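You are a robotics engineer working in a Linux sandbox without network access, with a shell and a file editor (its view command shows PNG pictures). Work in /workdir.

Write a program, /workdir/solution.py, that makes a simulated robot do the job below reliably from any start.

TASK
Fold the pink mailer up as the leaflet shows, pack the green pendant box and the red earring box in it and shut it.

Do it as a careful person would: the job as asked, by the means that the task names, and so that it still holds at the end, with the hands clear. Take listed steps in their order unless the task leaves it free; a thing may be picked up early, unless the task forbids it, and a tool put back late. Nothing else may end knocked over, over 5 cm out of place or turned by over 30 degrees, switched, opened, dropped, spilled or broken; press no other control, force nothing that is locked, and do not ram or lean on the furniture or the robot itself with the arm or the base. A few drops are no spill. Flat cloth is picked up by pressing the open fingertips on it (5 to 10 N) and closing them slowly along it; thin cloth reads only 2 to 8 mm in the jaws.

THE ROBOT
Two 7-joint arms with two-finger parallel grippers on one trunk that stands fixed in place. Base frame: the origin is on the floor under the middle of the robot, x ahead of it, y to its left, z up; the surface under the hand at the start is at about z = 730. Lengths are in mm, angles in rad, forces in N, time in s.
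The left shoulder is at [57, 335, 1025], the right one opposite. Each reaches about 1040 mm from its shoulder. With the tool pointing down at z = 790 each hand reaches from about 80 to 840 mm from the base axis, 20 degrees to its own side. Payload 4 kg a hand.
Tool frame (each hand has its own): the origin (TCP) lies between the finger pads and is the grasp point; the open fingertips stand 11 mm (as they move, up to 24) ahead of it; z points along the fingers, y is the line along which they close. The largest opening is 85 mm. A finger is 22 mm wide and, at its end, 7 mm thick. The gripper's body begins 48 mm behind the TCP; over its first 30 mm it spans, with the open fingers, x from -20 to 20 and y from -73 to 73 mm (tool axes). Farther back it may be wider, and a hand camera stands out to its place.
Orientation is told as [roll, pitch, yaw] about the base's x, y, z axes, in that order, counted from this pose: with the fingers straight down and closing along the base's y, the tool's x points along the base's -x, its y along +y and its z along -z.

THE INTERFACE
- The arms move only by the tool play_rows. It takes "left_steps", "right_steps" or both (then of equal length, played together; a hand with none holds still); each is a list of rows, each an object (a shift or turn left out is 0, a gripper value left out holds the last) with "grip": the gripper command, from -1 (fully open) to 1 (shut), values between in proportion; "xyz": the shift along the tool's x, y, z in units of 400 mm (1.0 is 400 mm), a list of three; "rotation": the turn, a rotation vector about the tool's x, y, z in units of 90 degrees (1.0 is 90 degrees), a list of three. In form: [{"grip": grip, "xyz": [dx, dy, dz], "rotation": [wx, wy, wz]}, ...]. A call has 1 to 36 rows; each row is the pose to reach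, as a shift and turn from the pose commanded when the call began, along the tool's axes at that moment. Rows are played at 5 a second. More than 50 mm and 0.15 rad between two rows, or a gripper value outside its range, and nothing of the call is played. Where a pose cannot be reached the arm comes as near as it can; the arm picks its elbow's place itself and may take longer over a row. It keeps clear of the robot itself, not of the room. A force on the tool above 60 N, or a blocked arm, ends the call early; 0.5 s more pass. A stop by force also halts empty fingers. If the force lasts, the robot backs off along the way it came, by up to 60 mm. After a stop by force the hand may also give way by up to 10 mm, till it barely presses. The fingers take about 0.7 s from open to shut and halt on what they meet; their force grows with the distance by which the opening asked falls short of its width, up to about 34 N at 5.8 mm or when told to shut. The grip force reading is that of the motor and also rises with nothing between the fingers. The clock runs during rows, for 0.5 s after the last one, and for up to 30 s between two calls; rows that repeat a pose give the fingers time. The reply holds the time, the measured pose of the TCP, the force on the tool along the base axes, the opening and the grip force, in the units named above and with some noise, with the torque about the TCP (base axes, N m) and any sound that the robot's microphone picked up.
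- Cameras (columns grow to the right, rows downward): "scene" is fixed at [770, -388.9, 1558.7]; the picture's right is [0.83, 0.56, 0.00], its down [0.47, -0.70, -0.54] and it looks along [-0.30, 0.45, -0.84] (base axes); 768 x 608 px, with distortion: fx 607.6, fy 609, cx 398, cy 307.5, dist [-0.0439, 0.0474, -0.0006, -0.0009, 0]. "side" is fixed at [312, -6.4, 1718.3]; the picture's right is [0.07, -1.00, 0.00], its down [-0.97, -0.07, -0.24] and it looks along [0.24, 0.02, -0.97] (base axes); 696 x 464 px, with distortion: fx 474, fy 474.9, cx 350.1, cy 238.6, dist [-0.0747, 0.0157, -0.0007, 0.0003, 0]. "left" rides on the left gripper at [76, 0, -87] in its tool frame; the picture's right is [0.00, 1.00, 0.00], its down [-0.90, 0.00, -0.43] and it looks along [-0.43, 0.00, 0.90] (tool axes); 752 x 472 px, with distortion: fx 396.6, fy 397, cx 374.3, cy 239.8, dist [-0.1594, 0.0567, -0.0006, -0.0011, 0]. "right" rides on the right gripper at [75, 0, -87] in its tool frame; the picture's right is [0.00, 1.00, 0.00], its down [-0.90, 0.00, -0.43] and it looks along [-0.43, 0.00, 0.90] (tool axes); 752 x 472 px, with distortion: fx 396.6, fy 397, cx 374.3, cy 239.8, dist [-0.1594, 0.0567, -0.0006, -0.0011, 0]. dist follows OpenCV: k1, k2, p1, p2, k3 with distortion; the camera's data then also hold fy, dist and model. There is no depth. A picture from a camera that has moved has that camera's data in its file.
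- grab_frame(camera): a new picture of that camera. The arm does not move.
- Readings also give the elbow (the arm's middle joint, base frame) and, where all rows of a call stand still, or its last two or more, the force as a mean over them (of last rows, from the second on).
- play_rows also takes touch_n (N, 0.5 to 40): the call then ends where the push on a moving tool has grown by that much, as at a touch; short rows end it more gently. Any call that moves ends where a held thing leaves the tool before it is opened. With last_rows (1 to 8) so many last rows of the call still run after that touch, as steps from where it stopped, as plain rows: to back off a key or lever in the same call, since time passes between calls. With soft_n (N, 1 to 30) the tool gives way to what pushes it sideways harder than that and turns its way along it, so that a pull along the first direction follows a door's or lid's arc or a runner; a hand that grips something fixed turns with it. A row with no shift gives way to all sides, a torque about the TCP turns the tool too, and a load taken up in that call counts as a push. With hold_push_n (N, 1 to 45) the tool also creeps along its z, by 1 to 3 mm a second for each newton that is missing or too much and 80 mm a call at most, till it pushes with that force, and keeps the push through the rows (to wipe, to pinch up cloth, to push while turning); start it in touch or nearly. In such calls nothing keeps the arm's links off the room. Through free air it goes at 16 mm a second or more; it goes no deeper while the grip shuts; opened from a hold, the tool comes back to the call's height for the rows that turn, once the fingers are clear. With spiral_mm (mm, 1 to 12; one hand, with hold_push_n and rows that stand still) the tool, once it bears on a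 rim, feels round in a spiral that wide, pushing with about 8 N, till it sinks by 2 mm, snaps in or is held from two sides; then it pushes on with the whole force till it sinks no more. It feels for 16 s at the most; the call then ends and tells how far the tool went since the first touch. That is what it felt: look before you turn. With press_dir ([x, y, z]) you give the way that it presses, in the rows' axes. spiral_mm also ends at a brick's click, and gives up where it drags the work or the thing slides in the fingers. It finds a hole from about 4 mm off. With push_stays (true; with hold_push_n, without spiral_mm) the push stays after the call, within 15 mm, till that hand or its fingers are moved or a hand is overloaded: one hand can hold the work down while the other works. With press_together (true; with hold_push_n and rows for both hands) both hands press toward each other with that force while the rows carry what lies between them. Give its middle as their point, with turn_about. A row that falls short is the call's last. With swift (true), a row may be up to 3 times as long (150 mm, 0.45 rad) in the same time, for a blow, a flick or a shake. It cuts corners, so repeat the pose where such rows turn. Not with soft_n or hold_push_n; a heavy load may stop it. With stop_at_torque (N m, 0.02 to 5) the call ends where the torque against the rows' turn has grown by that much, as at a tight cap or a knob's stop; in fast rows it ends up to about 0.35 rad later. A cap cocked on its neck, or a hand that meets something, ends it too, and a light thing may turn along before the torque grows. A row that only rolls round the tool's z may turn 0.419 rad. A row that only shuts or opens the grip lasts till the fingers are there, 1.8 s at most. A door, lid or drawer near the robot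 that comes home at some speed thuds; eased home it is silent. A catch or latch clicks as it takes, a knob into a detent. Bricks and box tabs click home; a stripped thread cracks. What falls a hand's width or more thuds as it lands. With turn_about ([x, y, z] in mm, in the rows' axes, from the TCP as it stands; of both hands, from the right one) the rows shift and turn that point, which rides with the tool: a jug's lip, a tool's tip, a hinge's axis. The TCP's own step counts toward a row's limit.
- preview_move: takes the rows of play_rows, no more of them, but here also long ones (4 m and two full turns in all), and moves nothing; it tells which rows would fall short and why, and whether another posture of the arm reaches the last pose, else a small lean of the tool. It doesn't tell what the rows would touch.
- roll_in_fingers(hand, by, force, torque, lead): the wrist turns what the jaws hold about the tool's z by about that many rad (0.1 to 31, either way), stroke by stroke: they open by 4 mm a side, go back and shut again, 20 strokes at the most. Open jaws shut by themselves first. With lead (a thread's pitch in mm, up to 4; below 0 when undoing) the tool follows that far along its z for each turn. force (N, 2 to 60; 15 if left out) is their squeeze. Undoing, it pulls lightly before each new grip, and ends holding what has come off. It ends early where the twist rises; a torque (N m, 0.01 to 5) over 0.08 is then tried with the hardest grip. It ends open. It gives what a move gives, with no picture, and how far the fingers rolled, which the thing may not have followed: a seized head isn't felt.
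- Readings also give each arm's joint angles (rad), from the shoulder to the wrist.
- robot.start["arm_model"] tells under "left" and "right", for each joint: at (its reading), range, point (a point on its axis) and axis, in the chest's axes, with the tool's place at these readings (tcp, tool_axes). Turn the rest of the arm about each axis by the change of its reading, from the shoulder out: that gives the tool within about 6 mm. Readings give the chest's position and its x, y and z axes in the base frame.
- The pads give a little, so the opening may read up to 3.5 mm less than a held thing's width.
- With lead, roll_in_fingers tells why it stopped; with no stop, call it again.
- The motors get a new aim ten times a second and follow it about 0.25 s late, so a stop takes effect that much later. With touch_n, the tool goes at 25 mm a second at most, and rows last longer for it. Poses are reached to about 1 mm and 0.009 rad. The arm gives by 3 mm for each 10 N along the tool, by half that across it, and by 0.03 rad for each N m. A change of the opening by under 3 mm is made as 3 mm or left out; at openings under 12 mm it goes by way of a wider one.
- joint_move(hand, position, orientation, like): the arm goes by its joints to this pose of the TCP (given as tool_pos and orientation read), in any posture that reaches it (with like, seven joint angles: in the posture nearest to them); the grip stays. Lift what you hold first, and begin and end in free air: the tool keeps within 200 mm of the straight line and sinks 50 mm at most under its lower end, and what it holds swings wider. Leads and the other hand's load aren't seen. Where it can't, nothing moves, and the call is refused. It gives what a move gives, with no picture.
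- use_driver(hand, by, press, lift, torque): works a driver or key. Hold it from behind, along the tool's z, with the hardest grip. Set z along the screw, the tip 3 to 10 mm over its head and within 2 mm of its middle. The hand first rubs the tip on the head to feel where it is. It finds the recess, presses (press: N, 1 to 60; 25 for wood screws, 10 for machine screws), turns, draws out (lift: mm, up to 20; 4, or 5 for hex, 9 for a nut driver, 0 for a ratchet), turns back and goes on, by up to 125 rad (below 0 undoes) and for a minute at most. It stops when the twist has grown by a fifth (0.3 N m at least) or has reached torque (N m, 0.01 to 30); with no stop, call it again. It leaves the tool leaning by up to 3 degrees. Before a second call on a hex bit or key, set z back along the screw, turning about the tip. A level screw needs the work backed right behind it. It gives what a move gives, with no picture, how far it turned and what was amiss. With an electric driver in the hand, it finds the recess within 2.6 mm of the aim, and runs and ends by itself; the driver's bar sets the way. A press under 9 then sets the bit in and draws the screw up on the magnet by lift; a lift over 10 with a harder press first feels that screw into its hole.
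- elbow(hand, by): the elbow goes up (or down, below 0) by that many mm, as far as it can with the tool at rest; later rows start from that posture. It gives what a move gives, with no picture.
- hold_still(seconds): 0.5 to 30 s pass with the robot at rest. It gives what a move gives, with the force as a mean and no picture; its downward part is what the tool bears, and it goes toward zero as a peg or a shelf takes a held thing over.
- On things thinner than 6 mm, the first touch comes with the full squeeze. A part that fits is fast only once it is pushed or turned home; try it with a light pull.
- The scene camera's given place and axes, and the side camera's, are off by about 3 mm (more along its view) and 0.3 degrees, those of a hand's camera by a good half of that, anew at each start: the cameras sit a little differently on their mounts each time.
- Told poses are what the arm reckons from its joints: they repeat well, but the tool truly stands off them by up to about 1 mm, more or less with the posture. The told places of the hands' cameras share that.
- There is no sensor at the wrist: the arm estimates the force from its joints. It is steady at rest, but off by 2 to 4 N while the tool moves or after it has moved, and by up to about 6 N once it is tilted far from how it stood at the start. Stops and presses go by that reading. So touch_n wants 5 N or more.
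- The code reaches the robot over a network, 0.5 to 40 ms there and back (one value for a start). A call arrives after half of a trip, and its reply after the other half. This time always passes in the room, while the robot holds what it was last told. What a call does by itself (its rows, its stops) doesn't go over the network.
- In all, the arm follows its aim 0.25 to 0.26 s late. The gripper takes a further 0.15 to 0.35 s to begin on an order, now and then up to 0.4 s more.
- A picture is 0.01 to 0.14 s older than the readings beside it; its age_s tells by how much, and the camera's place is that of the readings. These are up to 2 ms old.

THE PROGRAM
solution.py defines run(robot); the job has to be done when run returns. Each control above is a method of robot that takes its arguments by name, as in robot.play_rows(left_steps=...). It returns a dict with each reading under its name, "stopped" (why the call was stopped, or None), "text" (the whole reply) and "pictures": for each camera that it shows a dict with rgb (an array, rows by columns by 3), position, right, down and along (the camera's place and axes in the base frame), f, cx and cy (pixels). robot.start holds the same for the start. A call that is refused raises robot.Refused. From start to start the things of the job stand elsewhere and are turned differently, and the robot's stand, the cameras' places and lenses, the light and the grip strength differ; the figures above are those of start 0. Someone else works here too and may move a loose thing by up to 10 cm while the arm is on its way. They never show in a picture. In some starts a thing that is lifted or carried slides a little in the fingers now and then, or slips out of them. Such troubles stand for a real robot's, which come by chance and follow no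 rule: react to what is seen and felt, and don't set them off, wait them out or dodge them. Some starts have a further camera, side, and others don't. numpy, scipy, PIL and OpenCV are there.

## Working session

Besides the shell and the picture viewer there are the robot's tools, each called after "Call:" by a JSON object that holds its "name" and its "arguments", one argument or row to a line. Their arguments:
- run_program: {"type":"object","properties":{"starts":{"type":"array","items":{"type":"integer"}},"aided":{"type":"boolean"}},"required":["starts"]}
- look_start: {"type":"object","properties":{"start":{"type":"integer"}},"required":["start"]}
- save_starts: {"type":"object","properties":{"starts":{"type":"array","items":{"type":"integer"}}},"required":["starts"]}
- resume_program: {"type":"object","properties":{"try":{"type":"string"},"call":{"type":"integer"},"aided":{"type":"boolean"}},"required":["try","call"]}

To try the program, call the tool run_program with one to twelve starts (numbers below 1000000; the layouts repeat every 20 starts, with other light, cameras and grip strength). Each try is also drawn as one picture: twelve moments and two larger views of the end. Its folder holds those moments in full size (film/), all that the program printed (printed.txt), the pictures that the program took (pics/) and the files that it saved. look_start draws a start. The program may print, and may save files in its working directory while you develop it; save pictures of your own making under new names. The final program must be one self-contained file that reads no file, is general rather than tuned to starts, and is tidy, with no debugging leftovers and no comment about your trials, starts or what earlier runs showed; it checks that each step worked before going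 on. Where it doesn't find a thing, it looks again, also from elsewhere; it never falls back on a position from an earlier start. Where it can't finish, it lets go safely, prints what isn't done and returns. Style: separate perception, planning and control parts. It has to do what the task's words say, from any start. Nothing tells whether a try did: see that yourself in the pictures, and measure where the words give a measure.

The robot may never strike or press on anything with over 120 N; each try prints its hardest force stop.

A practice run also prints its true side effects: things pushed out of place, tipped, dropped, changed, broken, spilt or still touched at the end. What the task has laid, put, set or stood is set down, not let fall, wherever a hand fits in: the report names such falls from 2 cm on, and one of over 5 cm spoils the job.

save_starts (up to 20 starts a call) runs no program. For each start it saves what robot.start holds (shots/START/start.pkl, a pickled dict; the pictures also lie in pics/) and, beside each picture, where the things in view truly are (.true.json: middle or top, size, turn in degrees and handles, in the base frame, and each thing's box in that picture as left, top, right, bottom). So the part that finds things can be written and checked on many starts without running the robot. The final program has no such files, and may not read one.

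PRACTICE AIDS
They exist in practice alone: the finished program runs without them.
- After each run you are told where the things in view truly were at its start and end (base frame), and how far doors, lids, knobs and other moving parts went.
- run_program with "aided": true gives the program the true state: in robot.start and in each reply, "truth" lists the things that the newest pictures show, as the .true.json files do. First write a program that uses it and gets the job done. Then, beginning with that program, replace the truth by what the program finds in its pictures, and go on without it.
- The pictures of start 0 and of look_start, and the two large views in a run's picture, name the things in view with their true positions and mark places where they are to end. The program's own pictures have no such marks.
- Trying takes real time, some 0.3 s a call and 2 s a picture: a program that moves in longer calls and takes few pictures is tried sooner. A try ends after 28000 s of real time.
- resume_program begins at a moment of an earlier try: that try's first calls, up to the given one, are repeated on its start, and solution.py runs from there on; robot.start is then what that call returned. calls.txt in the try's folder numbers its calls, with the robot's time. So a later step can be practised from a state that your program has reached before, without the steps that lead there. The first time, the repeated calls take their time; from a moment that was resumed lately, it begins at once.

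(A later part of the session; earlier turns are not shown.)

```bash
cd /workdir/dev; cat d_ctl.py
```

```text
# ---------------------------------------------------------------- control

ROWS_PER_CALL = 36
ARM_GIVE = 0.5
LIGHT_TOUCH = 28.0
USUAL_POSTURE = vec(-55, 45, -105, 110, 28, 62, 90)
HALF_TURN = np.diag([-1.0, 1.0, -1.0])


class Hands:
    """Moves the two hands along poses in the bench frame and keeps their readings."""

    def __init__(self, robot):
        self.robot = robot
        self.reading = robot.start
        self.aim = {hand: self.measured(hand) for hand in SIGN}
        self.unloaded = {}
        self.clicks = 0

    def measured(self, hand):
        turned = Rotation.from_euler("xyz", self.reading[hand + "_orientation"]).as_matrix()
        axes, opening = TO_BENCH @ turned @ HALF_TURN, self.opening(hand)
        tip = from_base(self.reading[hand + "_tool_pos"]) + axes[:, 2] * tip_reach(opening)
        bend, roll = self.posture(hand)[5:]
        return Pose(tip, SIGN[hand] * (roll + 180 * (bend < 0) - MIDDLE_TWIST), opening=opening).turned_to(axes)

    def posture(self, hand):
        return np.degrees(self.reading[hand + "_joint angles"])

    def opening(self, hand):
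        return float(np.clip(self.reading[hand + "_width"], 0, FULL_OPENING))

    def force(self, hand):
        return TO_BENCH @ np.asarray(self.reading[hand + "_ft_force"], float)

    def reached(self, hand):
        """The hand's aim, moved to where the hand is."""
        aim, real = self.aim[hand], self.measured(hand)
        tip = real.tcp + real.axes[:, 2] * tip_reach(aim.opening)
        return real.but(tip=tip, opening=aim.opening, squeeze=aim.squeeze)

    def resync(self, hand):
        self.aim[hand] = self.reached(hand)

    def settle(self):
        """With both hands in free air, makes up for any offset that they have from their aims."""
        goals = dict(self.aim)
        for hand, goal in goals.items():
            real = self.reached(hand)
            if np.linalg.norm(real.tip - goal.tip) > 2 or np.abs(real.axes - goal.axes).max() > sin(1):
                self.resync(hand)
        if any(self.aim[hand] is not goal for hand, goal in goals.items()):
            self.move_both({hand: [goal] for hand, goal in goals.items()})

    def unwind(self, hand):
        """If the arm's shoulder or wrist has turned over or is about to, so that its joints may come to their
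        ends, takes the hand high up and the arm back into its usual posture."""
        posture = self.posture(hand)
        if posture[1] > 15 and np.abs(posture - USUAL_POSTURE)[:6].max() < 70:
            return
        start, high = self.aim[hand], self.aim[hand].at_height(400)
        self.move(hand, high)
        orientation = Rotation.from_matrix(TO_BENCH.T @ high.axes @ HALF_TURN).as_euler("xyz")
        with suppress(self.robot.Refused):
            self.note(self.robot.joint_move(hand=hand, position=to_base(high.tcp).tolist(), orientation=orientation.tolist(),
                                            like=np.radians(USUAL_POSTURE).tolist()))
        self.move(hand, start)

    def note(self, reply):
        self.reading = reply
        self.clicks += sum(line.count("click") for line in reply["text"].splitlines() if line.startswith("heard"))

    def rows(self, hand, poses):
        tcp, axes = self.aim[hand].tcp, self.aim[hand].axes
        return [{"xyz": (axes.T @ (pose.tcp - tcp) / 400).tolist(),
                 "rotation": (Rotation.from_matrix(axes.T @ pose.axes).as_rotvec() / (np.pi / 2)).tolist(),
                 "grip": 1.0 if pose.squeeze else float(np.clip(1 - 2 * pose.opening / FULL_OPENING, -1, 1))}
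                for pose in poses]

    def call(self, batch, options):
        """One call of the robot; tells why it was stopped, or None."""
        steps = {hand + "_steps": self.rows(hand, poses) for hand, poses in batch.items()}
        try:
            self.note(self.robot.play_rows(**steps, **options))
        except self.robot.Refused as refusal:
            raise Mishap(f"a move was refused ({refusal})") from refusal
        self.aim.update({hand: poses[-1] for hand, poses in batch.items()})
        if self.reading["stopped"]:
            for hand in SIGN:
                self.resync(hand)
        elif "hold_push_n" in options or "hand out of reach" in self.reading["text"]:
            for hand in batch:
                self.resync(hand)
        return self.reading["stopped"]

    def play(self, poses, carrying=False, firm=False, **options):
        """Plays equally long lists of poses, one for each moving hand. Card that shifts in the fingers ends
        nothing, unless a thing is being carried, and a touch that was asked for just ends the move. Only
        a firm move may end with more than a light touch."""
        size = min(ROWS_PER_CALL, len(next(iter(poses.values()))))
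        bearing = {hand: [self.aim[hand]] for hand in self.unloaded if hand not in poses}
        stopped = self.call({hand: some[:size] for hand, some in poses.items()}, options)
        if stopped and "as much as was asked" in stopped:
            return
        if stopped and (carrying or "left the tool" not in stopped):
            raise Mishap(stopped.split(";")[0])
        if stopped:
            size = int(re.search(r"row (\d+)", stopped + " row 1")[1]) - 1
            if bearing:
                self.move_both(bearing, pace=10, firm=True)
        elif "hold_push_n" not in options and any(np.linalg.norm(self.aim[hand].tip - some[size - 1].tip) > 25 for hand, some in poses.items()):
            raise Mishap("a pose is out of reach")
        if not firm and any(np.linalg.norm(self.force(hand)) > LIGHT_TOUCH for hand in poses):
            raise Mishap("a hand met something")
        rest = {hand: some[size:] for hand, some in poses.items() if some[size:]}
        if rest:
            self.move_both(rest, carrying=carrying, firm=firm, **options)

    def move_both(self, ways, pace=45.0, turning=8.0, **options):
        """Takes each hand through its list of poses, in step, by at most pace mm and turning degrees a row."""
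        last = {hand: self.aim[hand] for hand in ways}
        poses = {hand: [] for hand in ways}
        for index in range(max(len(way) for way in ways.values())):
            goal = {hand: way[min(index, len(way) - 1)] for hand, way in ways.items()}
            count = max(rows_between(last[hand], goal[hand], pace, turning) for hand in ways)
            for hand in ways:
                poses[hand] += [last[hand].toward(goal[hand], (row + 1) / count) for row in range(count)]
            last = goal
        self.play(poses, **options)

    def move(self, hand, *way, **options):
        self.move_both({hand: way}, **options)

    def touches(self, hand, *way):
        """Goes slowly along the way; tells whether the hand was stopped by a touch."""
        self.move(hand, *way, touch_n=9)
        return bool(self.reading["stopped"])

    def press(self, hand, force):
        """From just over a surface, bears on it with that force and with next to none along it."""
        self.unloaded[hand] = self.aim[hand]
        wanted = self.force(hand) + vec(0, 0, force)
        shift = vec(*unit((SHOULDER[hand] - self.aim[hand].tip)[:2]) * 0.11 * force, -2 - 0.38 * force)
        for _ in range(4):
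            self.move(hand, *[self.aim[hand].shifted(*shift)] * 2, pace=8, firm=True)
            shift = (self.force(hand) - wanted) * ARM_GIVE
            if np.linalg.norm(shift) < 2:
                break

    def drag(self, hand, x, y):
        """Takes a pressing hand along the table."""
        self.unloaded[hand] = self.unloaded[hand].shifted(x, y)
        self.move(hand, self.aim[hand].shifted(x, y), pace=8, firm=True)

    def ease(self, hand):
        """Ends a press."""
        self.move(hand, *[self.unloaded.pop(hand)] * 2, pace=14)

    def push_along(self, hand, poses, direction, force):
        """Follows poses while pushing that way with a steady force, then backs off."""
        self.play({hand: poses}, hold_push_n=force, press_dir=(self.aim[hand].axes.T @ direction).tolist())
        self.move(hand, self.aim[hand].shifted(*-direction * (ARM_GIVE * force + 12)), pace=10)
        self.resync(hand)

    def back_out(self, hand):
        """Lets go of what the hand presses or holds, setting a box down first, and draws it back."""
        self.unloaded.pop(hand, None)
        self.move(hand, self.reached(hand), pace=15, firm=True)
        if self.aim[hand].squeeze and self.opening(hand) > 30:
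            self.move(hand, self.aim[hand].at_height(3), touch_n=5, firm=True)
        pose = self.aim[hand]
        free = pose.but(opening=min(self.opening(hand) + 14, FULL_OPENING), squeeze=False) if pose.squeeze else pose
        self.move(hand, free, free, free.backed(np.clip(260 - free.tip[2], 0, 70)), pace=15)

    def wait(self, seconds):
        self.note(self.robot.hold_still(seconds=seconds))


def rows_between(start, end, pace, turning):
    shift, tilt = np.linalg.norm(end.tip - start.tip), np.linalg.norm(end.lean - start.lean)
    twist, spread = abs(end.twist - start.twist), abs(end.opening - start.opening)
    if shift + tilt + spread < 1e-6:
        return max(1, int(np.ceil(twist / 22)))
    angle = np.hypot(twist + tilt * np.radians(np.linalg.norm(start.lean + end.lean)) / 4 * (twist > 0), tilt)
    swing = (shift + 24 * np.radians(tilt) + spread / 5) / 48
    return max(1, int(np.ceil(max(shift / pace, swing, angle / turning) - 1e-6)))
```

```bash
cd /workdir/dev; sed -n 1,330p e_steps.py
```

```text
# ---------------------------------------------------------------- the job

TABLE_MIDDLE = vec(-40, 520, 0)
OTHER_VIEWS = (vec(60, 560, 0), vec(-140, 440, 0), vec(180, 500, 0), vec(-140, 560, 0), vec(0, 400, 0))
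NEAREST_VIEW, NEAREST_EDGE, MOST_PACKING_LEAN = 380.0, 228.0, 20.0
GOES, ROUNDS = 3, 9

# Folds as (least, usual, most).
RAISED, STANDING, SQUARE, TUCKING = (45, 58, 100), (76, 88, 100), (72, 88, 104), (55, 74, 92)
AJAR, ROLLED, SHUT, TUCKED = (22, 40, 80), (74, 90, 91), (85, 91, 92), (55, 88, 92)
BENT, TURNED_IN, SPLAYED = (-90, 14, 120), (-90, 87, 120), (-90, -14, 10)


class Station:
    """Keeps track of where things are, and takes the hands to them and back to where they can look."""

    def __init__(self, hands, eyes):
        self.hands, self.eyes = hands, eyes
        self.mailer, self.boxes, self.sighted, self.held = state_at(TABLE_MIDDLE), {}, set(), None
        self.clutter = self.flat_place = self.folding_place = None
        self.seated, self.clicks_before = set(), {}

    @property
    def place(self):
        return place_of(self.mailer)

    @property
    def locked(self):
        """The folds that the seated sides fix."""
        folds = {"outer wall": 89.6, "strip": 93.0, "inner wall": 86.5, "front ear": 89.5, "back ear": 89.5}
        locked = {f"{side} {name}": fold for side in self.seated for name, fold in folds.items()}
        return {**locked, "front wall": 89.5, "back wall": 89.5} if len(self.seated) == 2 else locked

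    def at(self, hand, pose, place=None):
        """A pose of the hands' ways as that hand's pose in the bench frame."""
        return placed(hand, pose.mirrored(SIGN[hand]), self.place if place is None else place)

    def follow(self, hand, poses, **options):
        self.hands.move(hand, *[self.at(hand, pose) for pose in poses], **options)

    def views(self, centre, pose=lookout(), stagger=0.0):
        """Takes both hands up to their lookouts over that point; gives their pictures. With the left one
        nearer to the robot by some stagger, no wall is seen edge-on by both."""
        ways = {}
        for hand in SIGN:
            y = max(centre[1], NEAREST_VIEW) - stagger * (hand == LEFT)
            start, goal = self.hands.aim[hand], self.at(hand, pose, (centre[0], y, 0))
            ways[hand] = [start.at_height(max(start.tip[2], OVER_WALLS)), goal.but(twist=start.twist, opening=start.opening),
                          goal.but(twist=start.twist), goal]
        self.hands.move_both(ways)
        self.hands.settle()
        return self.eyes.take(*SIGN)

    def survey(self):
        """Finds the blank and the boxes and picks the places to work at."""
        pictures = self.eyes.first_pictures()
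        self.turn_to({hand: pose.but(twist=-180 * SIGN[hand]) for hand, pose in self.hands.aim.items()})
        for elsewhere in OTHER_VIEWS:
            guess = self.eyes.search_mailer(state_at(TABLE_MIDDLE), pictures, 380, 180)
            views = [view for pose in (lookout(-180), lookout()) for view in self.views(place_of(guess) + vec(0, 30, 0), pose)]
            blank = self.eyes.calibrate(guess, views)
            if blank is not None:
                break
            pictures = self.views(elsewhere) + self.eyes.take(*self.eyes.fixed)
        else:
            raise Trouble("the mailer is not to be seen")
        self.mailer = blank
        for box in (GREEN_BOX, RED_BOX):
            self.locate(box, pictures + views)
        self.clutter = self.eyes.clutter(views, blank, self.boxes.values())
        self.flat_place, self.folding_place = work_places(self.clutter)

    def sight(self, box, pictures, centre, reach=130):
        """Notes the box's place if the pictures show it near the centre; tells whether they do."""
        place = self.eyes.find_box(box, pictures, centre, reach)
        if place is not None:
            self.boxes[box] = place
            self.sighted.add(box)
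        return place is not None

    def locate(self, box, pictures):
        """Searches the whole table for a box, in these pictures and then from elsewhere."""
        for elsewhere in OTHER_VIEWS:
            if self.sight(box, pictures, TABLE_MIDDLE + vec(90, 40, 0), 380):
                return
            pictures = self.views(elsewhere) + self.eyes.take(*self.eyes.fixed)
        raise Trouble(f"the {box.name} is not to be seen")

    def look(self, hinges):
        """Finds the mailer's place, the folds of these hinges (each with its greatest one), and the boxes anew."""
        for shift in ((0, 0), (0, -35), (50, 20), (-50, 20)):
            try:
                pictures = self.views(self.place[:2] + shift, low_lookout() if "lid" in hinges else lookout(), stagger=70)
            except Mishap as mishap:
                self.recover("looking", mishap)
                continue
            mailer = self.eyes.follow_mailer(self.mailer, pictures, hinges, self.locked)
            if mailer is not None:
                break
        else:
            raise Trouble("the mailer is not to be seen")
        self.mailer = mailer
        for box, place in self.boxes.items():
            self.sight(box, pictures, place)

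    def confirm(self):
        if self.eyes.has_moved(self.mailer, self.eyes.take(*SIGN)):
            raise Mishap("the mailer is not where it was")

    def turn_to(self, goals):
        """Turns hands where they are and takes them to these poses in the bench frame."""
        ways = {}
        for hand, goal in goals.items():
            ready = self.hands.aim[hand].but(opening=goal.opening)
            ways[hand] = [ready, ready.but(twist=goal.twist), goal]
        self.hands.move_both(ways)

    def waiting_pose(self, hand):
        x = max((place[0] for place in (self.place, self.flat_place, self.folding_place)), key=lambda x: x * SIGN[hand])
        return self.at(hand, aside(), (x, self.folding_place[1], 0))

    def approach(self, goals):
        """Takes the hands from their lookouts to these poses, or aside, and checks that the mailer has stayed."""
        self.turn_to({hand: self.at(hand, goals[hand]) if hand in goals else self.waiting_pose(hand) for hand in SIGN})
        self.confirm()

    def hold_down(self, hand, way, force):
        self.follow(hand, way[:-1] + [way[-1].shifted(z=2)], pace=20)
        self.hands.press(hand, force)
        self.confirm()

    def withdraw(self):
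        """Frees both hands from wherever they are, so that they can go straight up to their lookouts."""
        for hand in SIGN:
            try:
                self.hands.back_out(hand)
                pose = self.hands.aim[hand]
                if pose.tip[1] > self.place[1] + 30 and SIGN[hand] * (pose.tip[0] - self.place[0]) < 200:
                    out = pose.but(tip=(self.place[0] + 200 * SIGN[hand], *pose.tip[1:]))
                    self.hands.move(hand, out, out.at_height(250), pace=20)
            except Mishap as mishap:
                print(f"While withdrawing the {hand} hand: {mishap}.")

    def recover(self, doing, mishap):
        print(f"While {doing}: {mishap}.")
        if self.held:
            self.let_go()
        self.withdraw()

    def let_go(self):
        """The carried box is to be looked for where the right hand is."""
        self.boxes[self.held] = vec(*self.hands.aim[RIGHT].tip[:2], self.hands.aim[RIGHT].twist)
        self.sighted.discard(self.held)
        self.held = None


class Folder(Station):
    """The steps that fold the mailer. Each is told how many goes at it have failed before."""

    def lift_edge(self, hand, first, second, direction):
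        """Takes up the edge of a panel that lies flat; the direction is the one toward its hinge."""
        self.follow(hand, [second[0].at_height(20), second[0]], pace=20)
        toward_hinge = spin(self.mailer["yaw"]) @ (direction * (SIGN[hand], 1, 1))
        self.hands.push_along(hand, [self.at(hand, pose) for pose in first], toward_hinge, 11)
        self.follow(hand, [second[0].at_height(30), second[0]], pace=15)
        self.follow(hand, second[1:], pace=4)

    def push_round(self, hand, way, seconds=5):
        """Takes a panel along to the end of the way, lets its crease set and eases it back."""
        self.follow(hand, way, pace=10, firm=True)
        self.hands.wait(seconds)
        self.follow(hand, way[-2:-7:-1], pace=15)

    def room_in_front(self):
        """How much farther from the robot the flat blank lies than a hand needs to take up its front edge."""
        return min(self.at(hand, front_lifting_ways(0)[1][0]).tip[1] for hand in SIGN) - NEAREST_EDGE

    def drag_away(self):
        """Drags the flat blank away from the robot. It follows the fingers about half of the way."""
        self.approach({RIGHT: blank_hold().at_height(60)})
        self.hold_down(RIGHT, [blank_hold()], 20)
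        self.hands.drag(RIGHT, 0, min(2 * (12 - self.room_in_front()), 110))
        self.hands.ease(RIGHT)

    def raise_front_wall(self, failed):
        def poses(option):
            hand, side_lean = option
            ways = front_lifting_ways(side_lean)
            return [(hand, self.at(hand, pose)) for way in ways for pose in way] + [(OTHER[hand], self.at(OTHER[hand], blank_hold()))]

        hands = (RIGHT, LEFT) if self.mailer["yaw"] > 12 else (LEFT, RIGHT)
        hand, side_lean = easiest([(hand, lean) for lean in (0, 12, 22) for hand in hands], poses)
        first, second, fold = front_lifting_ways(side_lean)
        self.approach({hand: second[0].at_height(60), OTHER[hand]: blank_hold().at_height(60)})
        self.hold_down(OTHER[hand], [blank_hold()], 42)
        self.lift_edge(hand, first, second, vec(0, 1, 0))
        self.follow(hand, fold, pace=8)
        self.hands.wait(2 + 3 * failed)
        self.follow(hand, fold[-2::-1] + [fold[0].shifted(y=-15)], pace=15)
        self.hands.ease(OTHER[hand])

    def pinch_front_wall(self, hand, pinch, other_goals=()):
        wide = pinch.but(opening=60, squeeze=False).shifted(y=-8, z=4)
        self.approach({hand: wide.backed(75), **dict(other_goals)})
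        self.follow(hand, [wide] + [pinch.but(opening=30, squeeze=False)] * 2 + [pinch] * 5, pace=20)
        if self.hands.opening(hand) < 1:
            raise Mishap("the fingers missed the front wall")
        self.mailer["front wall"] = 90 + pinch.lean[1]
        self.confirm()

    def release_front_wall(self, hand, pinch):
        free = pinch.but(opening=60, squeeze=False).shifted(y=-6, z=4)
        self.follow(hand, [pinch] + [free] * 4 + [free.backed(60)], pace=20)

    def choose_pinch(self, other_poses=lambda hand, swing: []):
        """The hand, its swing and its pose for sliding the mailer, such that these poses are reached too."""
        def poses(option):
            hand, swing = option
            return [(hand, self.at(hand, front_pinch(0, wall, swing), place))
                    for place in (self.place, self.folding_place)] + other_poses(hand, swing)

        wall = np.clip(self.mailer["front wall"], 78, 90)
        hand, swing = easiest([(hand, swing) for swing in (0, 15, 30) for hand in SIGN], poses)
        return hand, swing, front_pinch(0, wall, swing)

    def slide(self, hand, pinch, goal):
        way = [self.at(hand, pinch.shifted(z=4), place) for place in np.linspace(self.place, goal, 7)]
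        self.hands.move(hand, *way, self.at(hand, pinch, goal), pace=12, turning=3)
        self.mailer.update(zip(PLACE, goal))

    def slide_back(self):
        hand, _, pinch = self.choose_pinch()
        self.pinch_front_wall(hand, pinch)
        self.slide(hand, pinch, self.folding_place)
        self.release_front_wall(hand, pinch)

    def raise_back_wall(self, failed):
        """Tips the floor over by the front wall while the other hand keeps the lid on the table."""
        def poses(hand, swing):
            way = [front_pinch(0, 78, swing)] + tipping_ways(swing)[0]
            return [(hand, self.at(hand, pose, self.flat_place)) for pose in way] + [(OTHER[hand], self.at(OTHER[hand], hold, self.flat_place))]

        hold = lid_hold()
        hand, swing, pinch = self.choose_pinch(poses)
        holder, (over, back, down) = OTHER[hand], tipping_ways(swing)
        self.pinch_front_wall(hand, pinch)
        self.slide(hand, pinch, self.flat_place)
        self.turn_to({holder: self.at(holder, hold.at_height(OVER_WALLS))})
        self.hold_down(holder, [hold], 20)
        self.follow(hand, over, pace=12)
        self.hands.wait(5 + 3 * failed)
        self.follow(hand, back, pace=14)
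        self.hands.ease(holder)
        self.follow(holder, [hold.shifted(x=20, z=25), hold.shifted(x=150, z=50)], pace=25)
        self.follow(hand, down, pace=14)
        self.slide(hand, down[-1], self.folding_place)
        self.release_front_wall(hand, front_pinch(0, 72, swing))
        self.hands.move(holder, self.hands.aim[holder].at_height(220))

    def overbend_walls(self, failed):
        """Folds the front and the back wall so far that they stay nearly upright."""
        def poses(side_lean):
            return [(LEFT, self.at(LEFT, pose)) for way in ways_to_walls(side_lean, self.mailer["back wall"]) for pose in way]

        side_lean, last = easiest((12, 17, 22), poses), OVERBEND + 3 * failed
        to_front, to_lid, to_back, away = ways_to_walls(side_lean, self.mailer["back wall"])
        self.approach({LEFT: to_front[0], RIGHT: side_hold().at_height(60)})
        self.hold_down(RIGHT, [side_hold()], 42)
        if self.mailer["front wall"] < STANDING[0]:
            way = overbending_way(1, side_lean, last)
            self.follow(LEFT, to_front[1:], pace=20)
            self.push_round(LEFT, way, 7)
            self.follow(LEFT, [way[1].at_height(OVER_WALLS)], pace=25)
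        if self.mailer["back wall"] < STANDING[0]:
            self.follow(LEFT, to_lid, pace=40)
            self.follow(LEFT, to_back, pace=12)
            self.push_round(LEFT, overbending_way(-1, side_lean, last), 7)
            self.follow(LEFT, away, pace=25)
        self.hands.ease(RIGHT)
        self.mailer.update({ear: SPLAYED[1] for ear in MAILER.panels if ear.endswith("ear")})

    def fold_ears(self, hand, failed):
        beside = ear_way(1, 150)[0].but(tip=(150, -30, 26))
        self.approach({hand: beside.at_height(OVER_WALLS), OTHER[hand]: floor_hold_way()[0]})
        self.hold_down(OTHER[hand], floor_hold_way(), 36)
        for way_in, ear in ((1, "front ear"), (-1, "back ear")):
            if self.mailer[f"{hand} {ear}"] < SQUARE[0]:
                way = ear_way(way_in, 156 + 4 * failed)
                self.follow(hand, [beside, way[0].shifted(x=52, y=18 * -way_in, z=12)], pace=25)
                self.push_round(hand, way)
                self.follow(hand, [way[-6].shifted(x=45, z=12)], pace=16)
        if self.mailer[f"{OTHER[hand]} back ear"] > SQUARE[0]:
            way = squaring_way()
            self.follow(hand, way[:2], pace=25)
            self.follow(hand, way[2:] * 4, pace=5)
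            self.follow(hand, way[1::-1], pace=20)
        self.follow(hand, [beside], pace=30)
        self.hands.ease(OTHER[hand])

    def crease_side(self, hand, failed):
        """Raises a side and breaks the crease between its outer wall and the strip along its top."""
        first, second, arc, leave = side_lifting_ways()
        flat = self.mailer[f"{hand} outer wall"] < 25
        self.approach({hand: second[0].at_height(OVER_WALLS) if flat else leave[-1], OTHER[hand]: floor_hold_way()[0]})
        self.hold_down(OTHER[hand], floor_hold_way(), 42)
        if flat:
            self.lift_edge(hand, first, second, vec(-1, 0, 0))
            self.follow(hand, arc, pace=7)
            self.hands.wait(3)
            self.follow(hand, leave, pace=16)
        ready = strip_clamp(38, 26, 50, out=12)
        self.follow(hand, [ready.backed(85), ready], pace=20)
        self.follow(hand, [strip_clamp(50, 18, 24, 6), strip_clamp(65, 10, 20, 4), strip_clamp(80, 10, 16)], pace=7)
        self.follow(hand, [strip_clamp(80, 10)] * 2)
        if self.hands.opening(hand) < 1:
            raise Mishap("the fingers missed the side")
        self.follow(hand, [strip_clamp(outer, lean, push=push) for outer, lean, push in
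                           ((65, 6, 0), (50, 0, 2), (35, -8, 5), (22, -18, 9), (16, -27, 11))], pace=6, firm=True)
        self.mailer[f"{hand} strip"] = 52
        self.hands.wait(5 + 2 * failed)
        self.follow(hand, [strip_clamp(30, -25, push=2), strip_clamp(42, -20), strip_clamp(50, -16)], pace=7)
        self.follow(hand, [strip_clamp(50, -16, 60, 8), strip_clamp(50, -8, 60, 70), over_side()], pace=15)
        self.hands.ease(OTHER[hand])

    def roll_side(self, hand, failed):
        """Rolls a side over the ears and seats its tabs in the floor's slots."""
        way, rolled = rolling_way(), self.mailer[f"{hand} outer wall"] > ROLLED[0]
        if rolled:
```

```bash
cd /workdir/dev; sed -n 331,610p e_steps.py
```

```text
            way = [way[5].at_height(OVER_WALLS)] + way[5:]
        else:
            self.seated.discard(hand)
            self.clicks_before[hand] = self.hands.clicks
        clicks = self.clicks_before.setdefault(hand, self.hands.clicks)
        self.pinch_front_wall(OTHER[hand], wall_hold(), {hand: way[0] if rolled else over_side()})
        self.follow(hand, way[:1], pace=20)
        self.follow(hand, way[1:], pace=8)
        self.follow(hand, [side_squeeze(opening) for opening in (24, 18, 12, 9.4, 9.4)])
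        self.follow(hand, [side_squeeze(9.4, -10)] * 3, pace=3, firm=True)
        eased = side_squeeze(9.4, 7)
        loose = eased.but(opening=30, squeeze=False)
        self.follow(hand, [eased, loose], pace=8)
        self.follow(hand, [loose.at_height(85)], pace=25)
        self.mailer[f"{hand} strip"] = 75
        if rolled or self.hands.clicks > clicks:
            self.press_home(hand)
        if self.hands.clicks > clicks:
            self.seated.add(hand)
        self.release_front_wall(OTHER[hand], wall_hold())

    def press_home(self, hand):
        """Presses on a rolled side's top, and once more and harder if it was still giving way."""
        self.follow(hand, [strip_press(85), strip_press(74)], pace=25)
        for height in (54, 49):
            heard = self.hands.clicks
            self.follow(hand, [strip_press(height)] * 3, pace=4, firm=True)
            solid = self.hands.clicks == heard and self.hands.force(hand)[2] > 16
            self.follow(hand, [strip_press(74)], pace=14)
            if solid:
                return

    def fold_flap_and_left_wing(self, failed):
        """The left hand folds them while the right one clamps the lid."""
        flap, wing, ready = flap_way(132 + 3 * failed), wing_way(3, 160 + 4 * failed), lid_clamp(50).backed(100)
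        self.approach({RIGHT: ready.shifted(x=80), LEFT: flap[0].shifted(x=90, z=45)})
        self.follow(RIGHT, [ready, lid_clamp(50), lid_clamp(20), lid_clamp(), lid_clamp()], pace=20)
        if self.hands.opening(RIGHT) < 1:
            raise Mishap("the fingers missed the lid")
        if self.mailer["flap"] < TUCKING[0]:
            self.follow(LEFT, [flap[0].shifted(z=45), flap[0]], pace=30)
            self.push_round(LEFT, flap)
            self.follow(LEFT, [flap[4].shifted(z=25), flap[4].shifted(x=150, z=25)], pace=30)
        if self.mailer["left wing"] < SQUARE[0]:
            self.follow(LEFT, [wing[0].shifted(x=60, z=100), wing[0].shifted(x=50, z=40), wing[0]], pace=30)
            self.push_round(LEFT, wing)
            self.follow(LEFT, [wing[4].shifted(x=40)], pace=20)
        self.follow(RIGHT, [lid_clamp(30), lid_clamp(50).backed(20), ready, ready.shifted(x=60)], pace=20)

    def fold_right_wing(self, failed):
        """The right hand folds it while the left one bears on a packed box."""
        wing, hold = wing_way(7, 160 + 4 * failed), load_hold_way()
        self.approach({LEFT: hold[0].shifted(x=30, z=30), RIGHT: wing[0].shifted(x=100, y=15, z=60)})
        self.hold_down(LEFT, hold, 38)
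        self.follow(RIGHT, [wing[0].shifted(x=60, y=15, z=20), wing[0]], pace=25)
        self.push_round(RIGHT, wing)
        self.follow(RIGHT, [wing[4].shifted(x=40)], pace=20)
        self.hands.ease(LEFT)
        self.follow(LEFT, hold[-2::-1], pace=25)

    def shut_lid(self, failed):
        """The right hand tucks the flap in and presses the lid home; the left one backs the mailer."""
        lid = np.clip(UPRIGHT - self.mailer["lid"], 45, UPRIGHT)
        top, stop, (lower, tuck, press) = lid_straddle(lid, 70), backstop(), shutting_ways(lid)
        self.approach({RIGHT: top.shifted(z=50), LEFT: stop.shifted(x=170, y=25, z=90)})
        self.follow(RIGHT, [top.shifted(z=8)], pace=20)
        self.follow(RIGHT, lower, pace=8)
        self.follow(LEFT, [stop.shifted(x=150, y=25, z=50), stop.shifted(y=25, z=10), stop], pace=25)
        for pose in tuck + press:
            self.follow(RIGHT, [pose], pace=5, firm=True)
        self.hands.wait(5 + 2 * failed)
        self.follow(RIGHT, [press[-1].shifted(z=60)], pace=12)
        self.follow(LEFT, [stop.shifted(y=25, z=10), stop.shifted(x=100, y=25, z=100)], pace=25)


class Packer(Folder):
    """The steps in which the right hand moves a box."""

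    def rooms(self):
        return rooms_needed(self.mailer, self.flat_place, self.folding_place)

    def corridor(self, pose, height):
        """The pose shifted into the free lane to the right of the mailer."""
        return pose.but(tip=(max(pose.tip[0], self.place[0] + 235), pose.tip[1], height))

    def others(self, box):
        return [place for other, place in self.boxes.items() if other is not box]

    def grips(self, box):
        """The grip on a box in its own frame, and the same in the bench frame, shut and open. The fingers
        square up a box that is turned further than the wrist can follow."""
        place = (*self.boxes[box][:2], min(grip_turn(box, self.boxes[box], self.clutter, self.others(box)), 20))
        lean = easiest((5, 15, 25, 35), lambda lean: [(RIGHT, placed(RIGHT, box_grip(box, lean), place).backed(50))])
        held = placed(RIGHT, box_grip(box, lean), place)
        return box_grip(box, lean), held, held.but(opening=box.width + 20, squeeze=False)

    def box_lookout(self, box):
        return self.grips(box)[2].but(lean=(0, -25)).backed(130)

    def has_stayed(self, box):
        """Finds a box anew with the right hand's camera; tells whether it is where it was."""
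        expected = self.boxes[box]
        if not self.sight(box, self.eyes.take(RIGHT), expected):
            self.withdraw()
            self.locate(box, self.views(self.place) + self.eyes.take(*self.eyes.fixed))
            raise Mishap(f"the {box.name} is not where it was")
        if self.is_packed(box):
            raise Mishap(f"the {box.name} lies in the mailer already")
        return np.linalg.norm((self.boxes[box] - expected)[:2]) < 8

    def pull_out(self, box):
        """Draws a box that leaves the fingers no room toward a free place, by a fingertip on its top."""
        place, top = self.boxes[box], box_drag(box, self.boxes[box])
        shift = 45 * unit((parking_place(self.clutter, self.rooms(), place, self.others(box)) - place)[:2])
        self.hands.move(RIGHT, top.backed(90), top, pace=20)
        self.hands.press(RIGHT, 12)
        self.hands.drag(RIGHT, *shift)
        self.hands.ease(RIGHT)
        self.boxes[box] = place + vec(*shift, 0)
        self.hands.move(RIGHT, self.hands.aim[RIGHT].backed(90), self.box_lookout(box))

    def reach_round(self, box):
        """Lowers the open fingers round a box, with a last look from just over it."""
        touched = False
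        for _ in range(6):
            self.hands.move(RIGHT, self.box_lookout(box))
            if self.has_stayed(box) and touched:
                self.pull_out(box)
                self.has_stayed(box)
            wide = self.grips(box)[2]
            self.hands.move(RIGHT, wide.backed(100))
            touched = self.hands.touches(RIGHT, wide.backed(28))
            if not touched and self.has_stayed(box):
                wide = self.grips(box)[2]
                touched = self.hands.touches(RIGHT, wide.backed(24), wide)
                if not touched:
                    return
            self.hands.move(RIGHT, self.hands.aim[RIGHT].backed(60))
        raise Mishap(f"the fingers find no room round the {box.name}")

    def pick(self, box):
        """Takes a box from where it is seen to stand and lifts it; gives the grip in the box's frame."""
        self.turn_to({LEFT: self.waiting_pose(LEFT), RIGHT: self.at(RIGHT, aside(), (*self.place[:2], 0))})
        self.hands.move(RIGHT, self.corridor(self.box_lookout(box), 150))
        self.reach_round(box)
        grip, held, _ = self.grips(box)
        self.hands.move(RIGHT, held, held)
        if abs(self.hands.opening(RIGHT) - box.width) > 6:
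            raise Mishap(f"the fingers missed the {box.name}")
        self.held = box
        self.hands.move(RIGHT, held.at_height(CARRYING_HEIGHT), pace=20, carrying=True)
        return grip

    def set_down(self, box, pose):
        self.hands.move(RIGHT, pose.backed(14), pace=15, carrying=True)
        self.hands.move(RIGHT, pose.backed(-3), touch_n=5, carrying=True)
        self.let_go()
        free = self.hands.aim[RIGHT].but(opening=box.width + 5, squeeze=False)
        self.hands.move(RIGHT, free, free, free.backed(30), free.backed(85), pace=15)

    def park(self, box, grip=None):
        """Puts a box where it is out of the way and within easy reach."""
        grip = grip or self.pick(box)
        put = placed(RIGHT, grip, parking_place(self.clutter, self.rooms(), self.boxes[box], self.others(box)))
        self.hands.move(RIGHT, put.at_height(CARRYING_HEIGHT), pace=25, carrying=True)
        self.set_down(box, put)
        self.hands.move(RIGHT, self.corridor(self.hands.aim[RIGHT], 180), self.at(RIGHT, aside(), (*self.place[:2], 0)))

    def pack(self, box, failed):
        """Puts a box on the side of the mailer's floor that is free."""
        side = 1 if any(x < 0 for x, _ in self.load().values()) else -1
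        grip = self.pick(box)
        if np.linalg.norm(grip.lean) > MOST_PACKING_LEAN:
            self.park(box, grip)
            grip = self.pick(box)
        beside, *way, berth = packing_way(grip, side)
        self.hands.move(RIGHT, self.corridor(self.hands.aim[RIGHT], CARRYING_HEIGHT), self.at(RIGHT, beside), pace=30, carrying=True)
        self.confirm()
        self.follow(RIGHT, way, pace=25, carrying=True)
        self.set_down(box, self.at(RIGHT, berth))

    def make_room(self, box):
        """Pushes a box that has come to lie in the middle of the floor to a side."""
        x, y = self.load()[box]
        way = nudging_way(x, y)
        self.approach({RIGHT: way[0].shifted(x=150, y=-20, z=20)})
        self.follow(RIGHT, way, pace=12)
        self.boxes[box] = self.boxes[box] + spin(self.mailer["yaw"]) @ vec(np.copysign(BERTH, x) - x, 0, 0)

    def is_packed(self, box):
        return len(self.seated) == 2 and box in self.sighted and within([(self.place, ((-56, 56, -36, 36),))], *self.boxes[box][:2])

    def load(self):
        """Where the packed boxes lie, as (x, y) in the mailer's frame."""
        back = spin(-self.mailer["yaw"])
        return {box: (back @ (place - self.place))[:2] for box, place in self.boxes.items() if self.is_packed(box)}


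Step = namedtuple("Step", "name action folds check", defaults=[lambda: True])


class Job(Packer):
    """Goes through the leaflet's steps, and looks after each whether it has worked."""

    def __init__(self, hands, eyes):
        super().__init__(hands, eyes)
        self.steps = [Step("raising the front wall", self.raise_front_wall, {"front wall": RAISED}),
                      Step("raising the back wall", self.raise_back_wall, {"back wall": RAISED, "front wall": RAISED}),
                      Step("setting both walls upright", self.overbend_walls, {"back wall": STANDING, "front wall": STANDING})]
        for side in (RIGHT, LEFT):
            self.steps.append(Step(f"folding the {side} ears in", partial(self.fold_ears, side),
                                   {f"{side} front ear": SQUARE, f"{side} back ear": SQUARE}))
        for side in (LEFT, RIGHT):
            outer, inner = f"{side} outer wall", f"{side} inner wall"
            self.steps += [Step(f"raising the {side} side", partial(self.crease_side, side), {outer: AJAR, inner: BENT}),
                           Step(f"rolling the {side} side into its slots", partial(self.roll_side, side),
                                {outer: ROLLED, inner: TURNED_IN}, partial(self.seated.__contains__, side))]
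        for box in (GREEN_BOX, RED_BOX):
            self.steps.append(Step(f"packing the {box.name}", partial(self.pack, box), {}, partial(self.is_packed, box)))
        self.steps += [Step("folding the flap and the left wing", self.fold_flap_and_left_wing, {"left wing": SQUARE, "flap": TUCKING}),
                       Step("folding the right wing", self.fold_right_wing, {"right wing": SQUARE}),
                       Step("shutting the lid", self.shut_lid, {"lid": SHUT, "flap": TUCKED})]

    def do(self):
        self.survey()
        while self.steps:
            self.perform(self.steps[0])
            del self.steps[0]

    def hindrance(self):
        """What has to be put right before the next step, as a function that does so, or None."""
        if len(self.seated) < 2:
            for box, place in self.boxes.items():
                if within(self.rooms(), *place[:2], np.hypot(box.width, box.length) / 2 + 4):
                    return partial(self.park, box)
        if self.mailer["front wall"] < RAISED[0] and self.mailer["back wall"] < RAISED[0] and self.room_in_front() < 0:
            return self.drag_away
        for box, (x, _) in self.load().items():
            if abs(x) < 24 and len(self.load()) == 1:
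                return partial(self.make_room, box)
        astray = np.abs(self.place - self.folding_place) > (12, 15, 5)
        if astray.any() and self.mailer["back wall"] > RAISED[0] and self.mailer["lid"] < 20:
            return self.slide_back
        return None

    def perform(self, step):
        failed = 0
        for _ in range(ROUNDS):
            chore = self.hindrance()
            try:
                for hand in SIGN:
                    self.hands.unwind(hand)
                if chore:
                    chore()
                else:
                    step.action(failed)
                    self.mailer.update({hinge: usual for hinge, (_, usual, _) in step.folds.items()})
                    failed += 1
            except Mishap as mishap:
                self.recover(step.name, mishap)
            self.look({} if chore else {hinge: most for hinge, (_, _, most) in step.folds.items()})
            if step.check() and all(self.mailer[hinge] >= least for hinge, (least, _, _) in step.folds.items()):
                return
            if failed == GOES:
                break
        raise Trouble(f"{step.name} did not work")


def run(robot):
    job = Job(Hands(robot), Eyes(robot))
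    try:
        job.do()
    except (Trouble, Mishap) as trouble:
        job.withdraw()
        print(f"Stopped: {trouble}. Not done: {', '.join(step.name for step in job.steps)}.")
    else:
        print("The mailer is folded, packed and shut.")
```

```bash
cd /workdir/dev; cp /tmp/p_see_old.py p_see.py; cat light.py; cat x3.py; cat mk.sh; cat lg.sh sm.sh
```

```text
import sys; sys.path.insert(0,'/workdir/dev')
from ana import *
from multiprocessing import Pool
def truth(i):
    T={}
    for f in glob.glob(f'/workdir/shots/{i}/pics/*.true.json'):
        d=json.load(open(f)); d=d.get('things',d) if isinstance(d,dict) else d
        for t in d: T[t['name']]=t
    return {n:vec(-t['centre'][1],t['centre'][0],(t['yaw']+270)%360-180) for n,t in T.items() if n in('pink mailer',GREEN_BOX.name,RED_BOX.name)}
class R:
    def __init__(s,i): s.start=pickle.load(open(f'/workdir/shots/{i}/start.pkl','rb'))
def one(i):
    cv2.setNumThreads(1); r=R(i); e=Eyes(r); P=e.first_pictures(); T=truth(i); S=state_at(T['pink mailer']); out=dict(i=i,cams=len(P))
    g=e.search_mailer(state_at(vec(-40,520,0)),P,380,180); d=place_of(g)-T['pink mailer']; out['guess']=round(float(np.abs(d).max()))
    sup={}; weak={}
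    for p in P:
        f=Fit(MAILER,S,[p],e.offsets); n=len(f.strengths())
        if n<40: continue
        sup[p.camera[:2]]=round(float(f.refine().support()),2)
        v=p.read('pink',p.pixels(MAILER.skin(f.state,12)[None],e.offsets))[0]; weak[p.camera[:2]]=round(float(np.nanmean(v<.6)),2)
    out.update(sup=sup,weak=weak)
    for b in (GREEN_BOX,RED_BOX):
        got=e.find_box(b,P,vec(50,560,0),380); out[b.name[0]]=None if got is None else round(float(np.abs(got-T[b.name])[:2].max()))
    return out
if __name__=='__main__':
    ids=list(range(20))+list(range(1000,1100))
    with Pool(6) as p: O=p.map(one,ids)
    pickle.dump(O,open('/tmp/light.pkl','wb'))
    for o in O:
        h=[v for k,v in o['sup'].items() if k in('le','ri')]
        if o['guess']>12 or min(h or [1])<.8 or o['g'] is None or o['r'] is None or o['g']>12 or o['r']>12: print(*[f'{k}={v}' for k,v in o.items()])
    print('cams',np.bincount([o['cams'] for o in O]))


import os
def slot():
    for i in range(99):
        try: os.mkdir(f'/tmp/slots/{i}'); return i
        except FileExistsError: pass
DROP = {0: -10, 2: 3, 4: 18, 6: 38, 8: 62, 10: 88}.get(slot())
_set_down = DevJob.set_down
def set_down(s, box, pose):
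    global DROP
    if DROP is not None and box is GREEN_BOX and 'pack' in where() and np.hypot(*(pose.tip - s.place)[:2]) < 60:
        p = s.hands.aim[RIGHT]; p = p.shifted(x=DROP + 16.5, z=8); log('FORCED DROP', DROP); print('forced drop', DROP); DROP = None
        s.hands.move(RIGHT, p, pace=25); s.hands.move(RIGHT, p.but(opening=60, squeeze=False), p.but(opening=60, squeeze=False), p, p)
        raise Mishap('dropped on purpose')
    _set_down(s, box, pose)
DevJob.set_down = set_down
#!/bin/bash
cd /workdir/dev; cat "$@" > ../solution.py; python3 -m py_compile ../solution.py && echo ok
#!/bin/bash
# lg.sh run from to
grep -v BOX /workdir/runs/$1/log.txt | sed 's/|j[-0-9,]*\]/]/g' | awk -v A=$2 -v B=$3 '/^#/{n=substr($1,2)+0} n>=A&&n<=B' | cut -c1-${4:-190}
#!/bin/bash
# summary of runs: anything odd
for r in "$@"; do echo "--- $r"; L=/workdir/runs/$r/log.txt
grep -E "=====|LOOK|CONFIRM True|out of reach|STOP" $L | grep -v "left the tool\|as much as" | sed 's/ [0-9.]*s$//; s/|j[-0-9,]*\]/]/g; s/approached as far as the arm can//' | awk '/=====/{name=$2" "$4" "$5; k=0; next} /LOOK/{k++; split($3,e,","); odd=(k>1||e[1]>3||e[1]<-3||e[2]>3||e[2]<-3||e[3]>1.5||e[3]<-1.5||$5<0.75); for(i=6;i<=NF;i++){split($i,a,"[=/]"); d=a[2]-a[3]; if((d>9||d<-9)&&a[1]!~/I$/) odd=1}; if(odd){$1="";$2="";print "  "name" ("k"):"$0}; next} {print "  "name": "substr($0,1,230)}'; done
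```

```bash
cd /workdir/dev; cat dev_log.py
```

```text
import pickle, sys, time
NAMES = {'front wall': 'front wall', 'back wall': 'back wall', 'lid': 'lid', 'tuck flap': 'flap'}
for _s in SIGN:
    for _a, _b in (('front ear',) * 2, ('back ear',) * 2, ('outer wall',) * 2, ('wall top', 'strip'), ('inner wall',) * 2, ('lid wing', 'wing')): NAMES[f'{_s} {_a}'] = f'{_s} {_b}'
ab = lambda n: {'front wall': 'front', 'back wall': 'back'}.get(n) or (''.join(w[0] for w in n.replace(' wall', '').split()).upper() if ' ' in n else n)
fmt = lambda v, d=0: ','.join(f'{x:.{d}f}' for x in v)
LOG = open('log.txt', 'w', buffering=1)
def log(*a): print(*a, file=LOG)
def where():
    f, out = sys._getframe(2), []
    while f:
        if f.f_code.co_name not in ('do', 'perform', 'call', 'play', 'move', 'move_both', 'follow', 'run', 'g', '<listcomp>', '<dictcomp>', 'take', 'note') and f.f_globals is globals(): out.append((f.f_code.co_name, f.f_lineno))
        f = f.f_back
    return f'{out[-1][0]}:{out[-1][1]}' + ('/' + out[0][0] if len(out) > 1 else '') if out else '?'
class Spy:
    def __init__(s, robot):
        s.r, s.start, s.Refused, s.truth, s.fresh, s.n, s.prev, s.job, s.pics, s.lastplace = robot, robot.start, robot.Refused, {}, {}, 0, {}, None, 0, {}; s.note(robot.start)
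    def note(s, r):
        t = r.get('truth')
        if t:
            if isinstance(t, dict): t = t.get('things', [])
            s.fresh = {x['name']: x for x in t}; s.truth.update(s.fresh)
        s.t = r.get('t', getattr(s, 't', 0))
        return r
    def angles(s): return {NAMES[n[12:]]: t['now'] for n, t in s.truth.items() if n.startswith('pink mailer ') and n[12:] in NAMES}
    def place(s, n='pink mailer'):
        if n not in s.truth: return vec(0, 0, 0)
        t = s.truth[n]; return vec(*from_base(t['centre'])[:2], (t['yaw'] + 270) % 360 - 180)
    def state(s): return state_at(s.place(), s.angles())
    def __getattr__(s, n):
        f = getattr(s.r, n)
        def g(**k):
            r = s.note(f(**k)); s.n += 1
            if n == 'grab_frame': s.pics += 1; return r
            ex = [l[:110] for l in r.get('text', '').split('\n') if any(w in l for w in ('heard', 'short', 'reach'))]
            P = s.place(); R = spin(-P[2]); o = ''
            for h in SIGN:
                if n in ('hold_still', 'joint_move') or h + '_steps' in k or abs(r[h + '_ft_force'][2]) > 8:
                    a = TO_BENCH @ Rotation.from_euler('xyz', r[h + '_orientation']).as_matrix() @ np.diag([-1., 1, -1]); w = min(max(r[h + '_width'], 0), 85)
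                    o += f" {h[0].upper()}[{fmt(R @ (from_base(r[h + '_tool_pos']) + a[:, 2] * tip_reach(w) - vec(*P[:2], 0)))}|{fmt(R @ TO_BENCH @ r[h + '_ft_force'])}|w{w:.0f}|j{fmt(np.degrees(r[h + '_joint angles']))}]"
            ch = {m: a for m, a in sorted(s.angles().items()) if abs(a - s.prev.get(m, 0)) > 1.5}; s.prev.update(ch)
            o += ' ' + ' '.join(f'{ab(m)}={a:.0f}' for m, a in ch.items())
            for m in ('pink mailer', GREEN_BOX.name, RED_BOX.name):
                if m in s.truth and np.abs(s.place(m) - s.lastplace.get(m, 999)).max() > 1.5:
                    s.lastplace[m] = s.place(m); o += f" @{m[0]}{fmt(s.place(m))}" + (f" z{s.truth[m]['centre'][2] - 730:.0f}" if m[0] != 'p' else '') + (f" tilt{s.truth[m]['tilt']}" if s.truth[m]['tilt'] else '')
            log(f'#{s.n} t{s.t:.0f} {where()}{o}' + (f" STOP {r['stopped'][:75]}" if r.get('stopped') else '') + (f' {ex}' if ex else ''))
            return r
        return g
class DevEyes(Eyes):
    """logs perception against the truth; with HELP it hands out the truth where perception is off"""
    def __init__(s, spy): Eyes.__init__(s, spy); s.spy, s.records, s.aided = spy, [], bool(spy.truth); s.help = HELP and s.aided
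    def first_pictures(s):
        P = Eyes.first_pictures(s)
        for p in P: p.no = (0, p.camera)
        return P
    def take(s, *cameras):
        out = []
        for c in cameras: p = Eyes.take(s, c)[0]; p.no = (s.spy.pics, c); out.append(p)
        return out
    def record(s, kind, pictures, **k):
        s.records.append(dict(kind=kind, n=s.spy.n, where=where(), pics=[p.no for p in pictures], truth=dict(s.spy.state()), fresh=list(s.spy.fresh), offsets=dict(s.offsets),
                              boxes={b.name: s.spy.place(b.name) for b in (GREEN_BOX, RED_BOX)}, **k))
        pickle.dump(s.records, open('records.pkl', 'wb'))
    def calibrate(s, blank, pictures):
        s.record('calibrate', pictures, state=dict(blank)); got = Eyes.calibrate(s, blank, pictures)
        log('  CAL', None if got is None else fmt(place_of(got) - s.spy.place(), 1), [fmt(o, 2) for o in s.offsets.values()])
        return got
    def follow_mailer(s, state, pictures, hinges, locked):
        t0 = time.process_time(); s.record('follow', pictures, state=dict(state), hinges=dict(hinges), locked=dict(locked)); got = Eyes.follow_mailer(s, state, pictures, hinges, locked); T = s.spy.state()
        if got is None: log('  LOOK none'); return T if s.help else None
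        e = place_of(got) - place_of(T); bad = [m for m in list(MAILER.panels)[1:] if abs(got[m] - T[m]) > 7]
        log(f'  LOOK err {fmt(e, 1)} sup {Fit(MAILER, got, pictures, s.offsets).support():.2f}', ' '.join(f'{ab(m)}={got[m]:.0f}/{T[m]:.0f}' for m in dict.fromkeys([*hinges, *bad])), f'{time.process_time() - t0:.1f}s')
        if s.help:
            if np.abs(e).max() > 3.5: got.update(zip(PLACE, place_of(T))); print('SUB place', s.spy.n, fmt(e, 1))
            for m in hinges:
                if abs(got[m] - T[m]) > 5 and 'inner' not in m and abs(got[m] - T[m]) > 9: print('SUB', s.spy.n, ab(m), round(got[m]), round(T[m])); got[m] = T[m]
            for m in bad:
                if m not in hinges: got[m] = T[m]
        return got
    def has_moved(s, state, pictures):
        s.record('moved', pictures, state=dict(state)); got = Eyes.has_moved(s, state, pictures); e = place_of(state) - s.spy.place(); st = Fit(MAILER, state, pictures, s.offsets).strengths(within=9)
        log(f'  CONFIRM {got} err {fmt(e, 1)} n{len(st)} m{st.mean() if len(st) else 0:.2f}'); real = np.abs(e).max() > 6
        if s.help and real != got: print('SUB moved', s.spy.n, got, fmt(e)); return real
        return got
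    def find_box(s, box, pictures, centre, reach):
        s.record('box', pictures, box=box.name, centre=centre, reach=reach); got = Eyes.find_box(s, box, pictures, centre, reach); T = s.spy.place(box.name); per = 90 if box is RED_BOX else 180
        e = None if got is None else vec(*(got - T)[:2], (got[2] - T[2] + per / 2) % per - per / 2)
        log('  BOX', box.name[:3], None if e is None else fmt(e, 1))
        if s.help and (e is None or np.abs(e[:2]).max() > 6 or abs(e[2]) > 10) and False and box.name in s.spy.truth and 'lid' not in where() and 'wing' not in where():
            return T
        return got
class DevJob(Job):
    def perform(s, step):
        log('=====', step.name); Job.perform(s, step); print(f'ok {step.name} #{s.eyes.spy.n}') if VERBOSE else 0
    def survey(s):
        Job.survey(s); log('A', s.flat_place, 'B', s.folding_place); cv2.imwrite('clutter.png', cv2.resize((255 - s.clutter[::-1] * 255.).astype(np.uint8), None, fx=2, fy=2, interpolation=0))
        pickle.dump((s.clutter, s.flat_place, s.folding_place, dict(s.eyes.offsets)), open('survey.pkl', 'wb'))
HELP, VERBOSE, RESUME = False, False, None
def run(robot):
    spy = Spy(robot); job = DevJob(Hands(spy), DevEyes(spy))
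    try:
        if RESUME:
            job.clutter, job.flat_place, job.folding_place, off = pickle.load(open(f'/workdir/runs/{RESUME[0]}/survey.pkl', 'rb')); job.eyes.offsets.update(off); job.seated = set(RESUME[2])
            job.eyes.take(*SIGN); job.mailer = spy.state(); job.boxes = {b: spy.place(b.name) for b in (GREEN_BOX, RED_BOX)}; job.look({}); del job.steps[:RESUME[1]]; job.survey = lambda: 0
        job.do()
    except (Trouble, Mishap) as trouble:
        job.withdraw(); print(f"Stopped: {trouble}. #{spy.n} t{spy.t:.0f}")
    else: print(f"Done #{spy.n} t{spy.t:.0f}")
    if spy.truth: job.eyes.take(*SIGN); print(' '.join(f'{ab(m)}={a:.0f}' for m, a in sorted(spy.angles().items())), fmt(spy.place()))
```

```bash
cd /workdir/dev; ./mkd.sh dev_log.py x3.py; rm -rf /tmp/slots; mkdir /tmp/slots; mkdir -p /tmp/dev_056; cp a_head.py p_see.py p_eyes.py b_pose.py c_plan.py d_ctl.py e_steps.py /tmp/dev_056/
sed "s/r=R(i); e=Eyes(r)/r=R(i); r.start['pictures'].pop('side',None); e=Eyes(r)/; s#/tmp/light.pkl#/tmp/light2.pkl#" light.py > light2.py; timeout 560 python3 light2.py | cut -c1-200 | tail -40
```

```text
ok
i=5 cams=3 guess=3 sup={'sc': 0.98, 'ri': 0.97, 'le': 0.98} weak={'sc': 0.01, 'ri': 0.0, 'le': 0.0} g=14 r=1
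i=1025 cams=3 guess=10 sup={'sc': 0.96, 'le': 0.98} weak={'sc': 0.01, 'le': 0.0} g=14 r=10
i=1026 cams=3 guess=18 sup={'sc': 0.68, 'ri': 0.98, 'le': 0.91} weak={'sc': 0.01, 'ri': 0.0, 'le': 0.0} g=1 r=3
i=1030 cams=3 guess=12 sup={'sc': 0.93, 'le': 0.97} weak={'sc': 0.01, 'le': 0.01} g=3 r=13
i=1032 cams=3 guess=7 sup={'sc': 0.97, 'ri': 0.96, 'le': 0.97} weak={'sc': 0.01, 'ri': 0.01, 'le': 0.02} g=15 r=1
i=1051 cams=3 guess=8 sup={'sc': 0.96, 'ri': 0.98, 'le': 0.74} weak={'sc': 0.02, 'ri': 0.0, 'le': 0.0} g=2 r=1
i=1065 cams=3 guess=3 sup={'sc': 0.99, 'ri': 0.79, 'le': 0.99} weak={'sc': 0.0, 'ri': 0.0, 'le': 0.01} g=2 r=0
i=1079 cams=3 guess=16 sup={'sc': 0.98, 'le': 0.99} weak={'sc': 0.03, 'le': 0.01} g=1 r=3
i=1084 cams=3 guess=10 sup={'sc': 0.98, 'le': 0.92} weak={'sc': 0.01, 'le': 0.0} g=14 r=19
i=1088 cams=3 guess=3 sup={'sc': 0.91, 'ri': 0.98, 'le': 0.95} weak={'sc': 0.03, 'ri': 0.01, 'le': 0.01} g=19 r=2
cams [  0   0   0 120]
```

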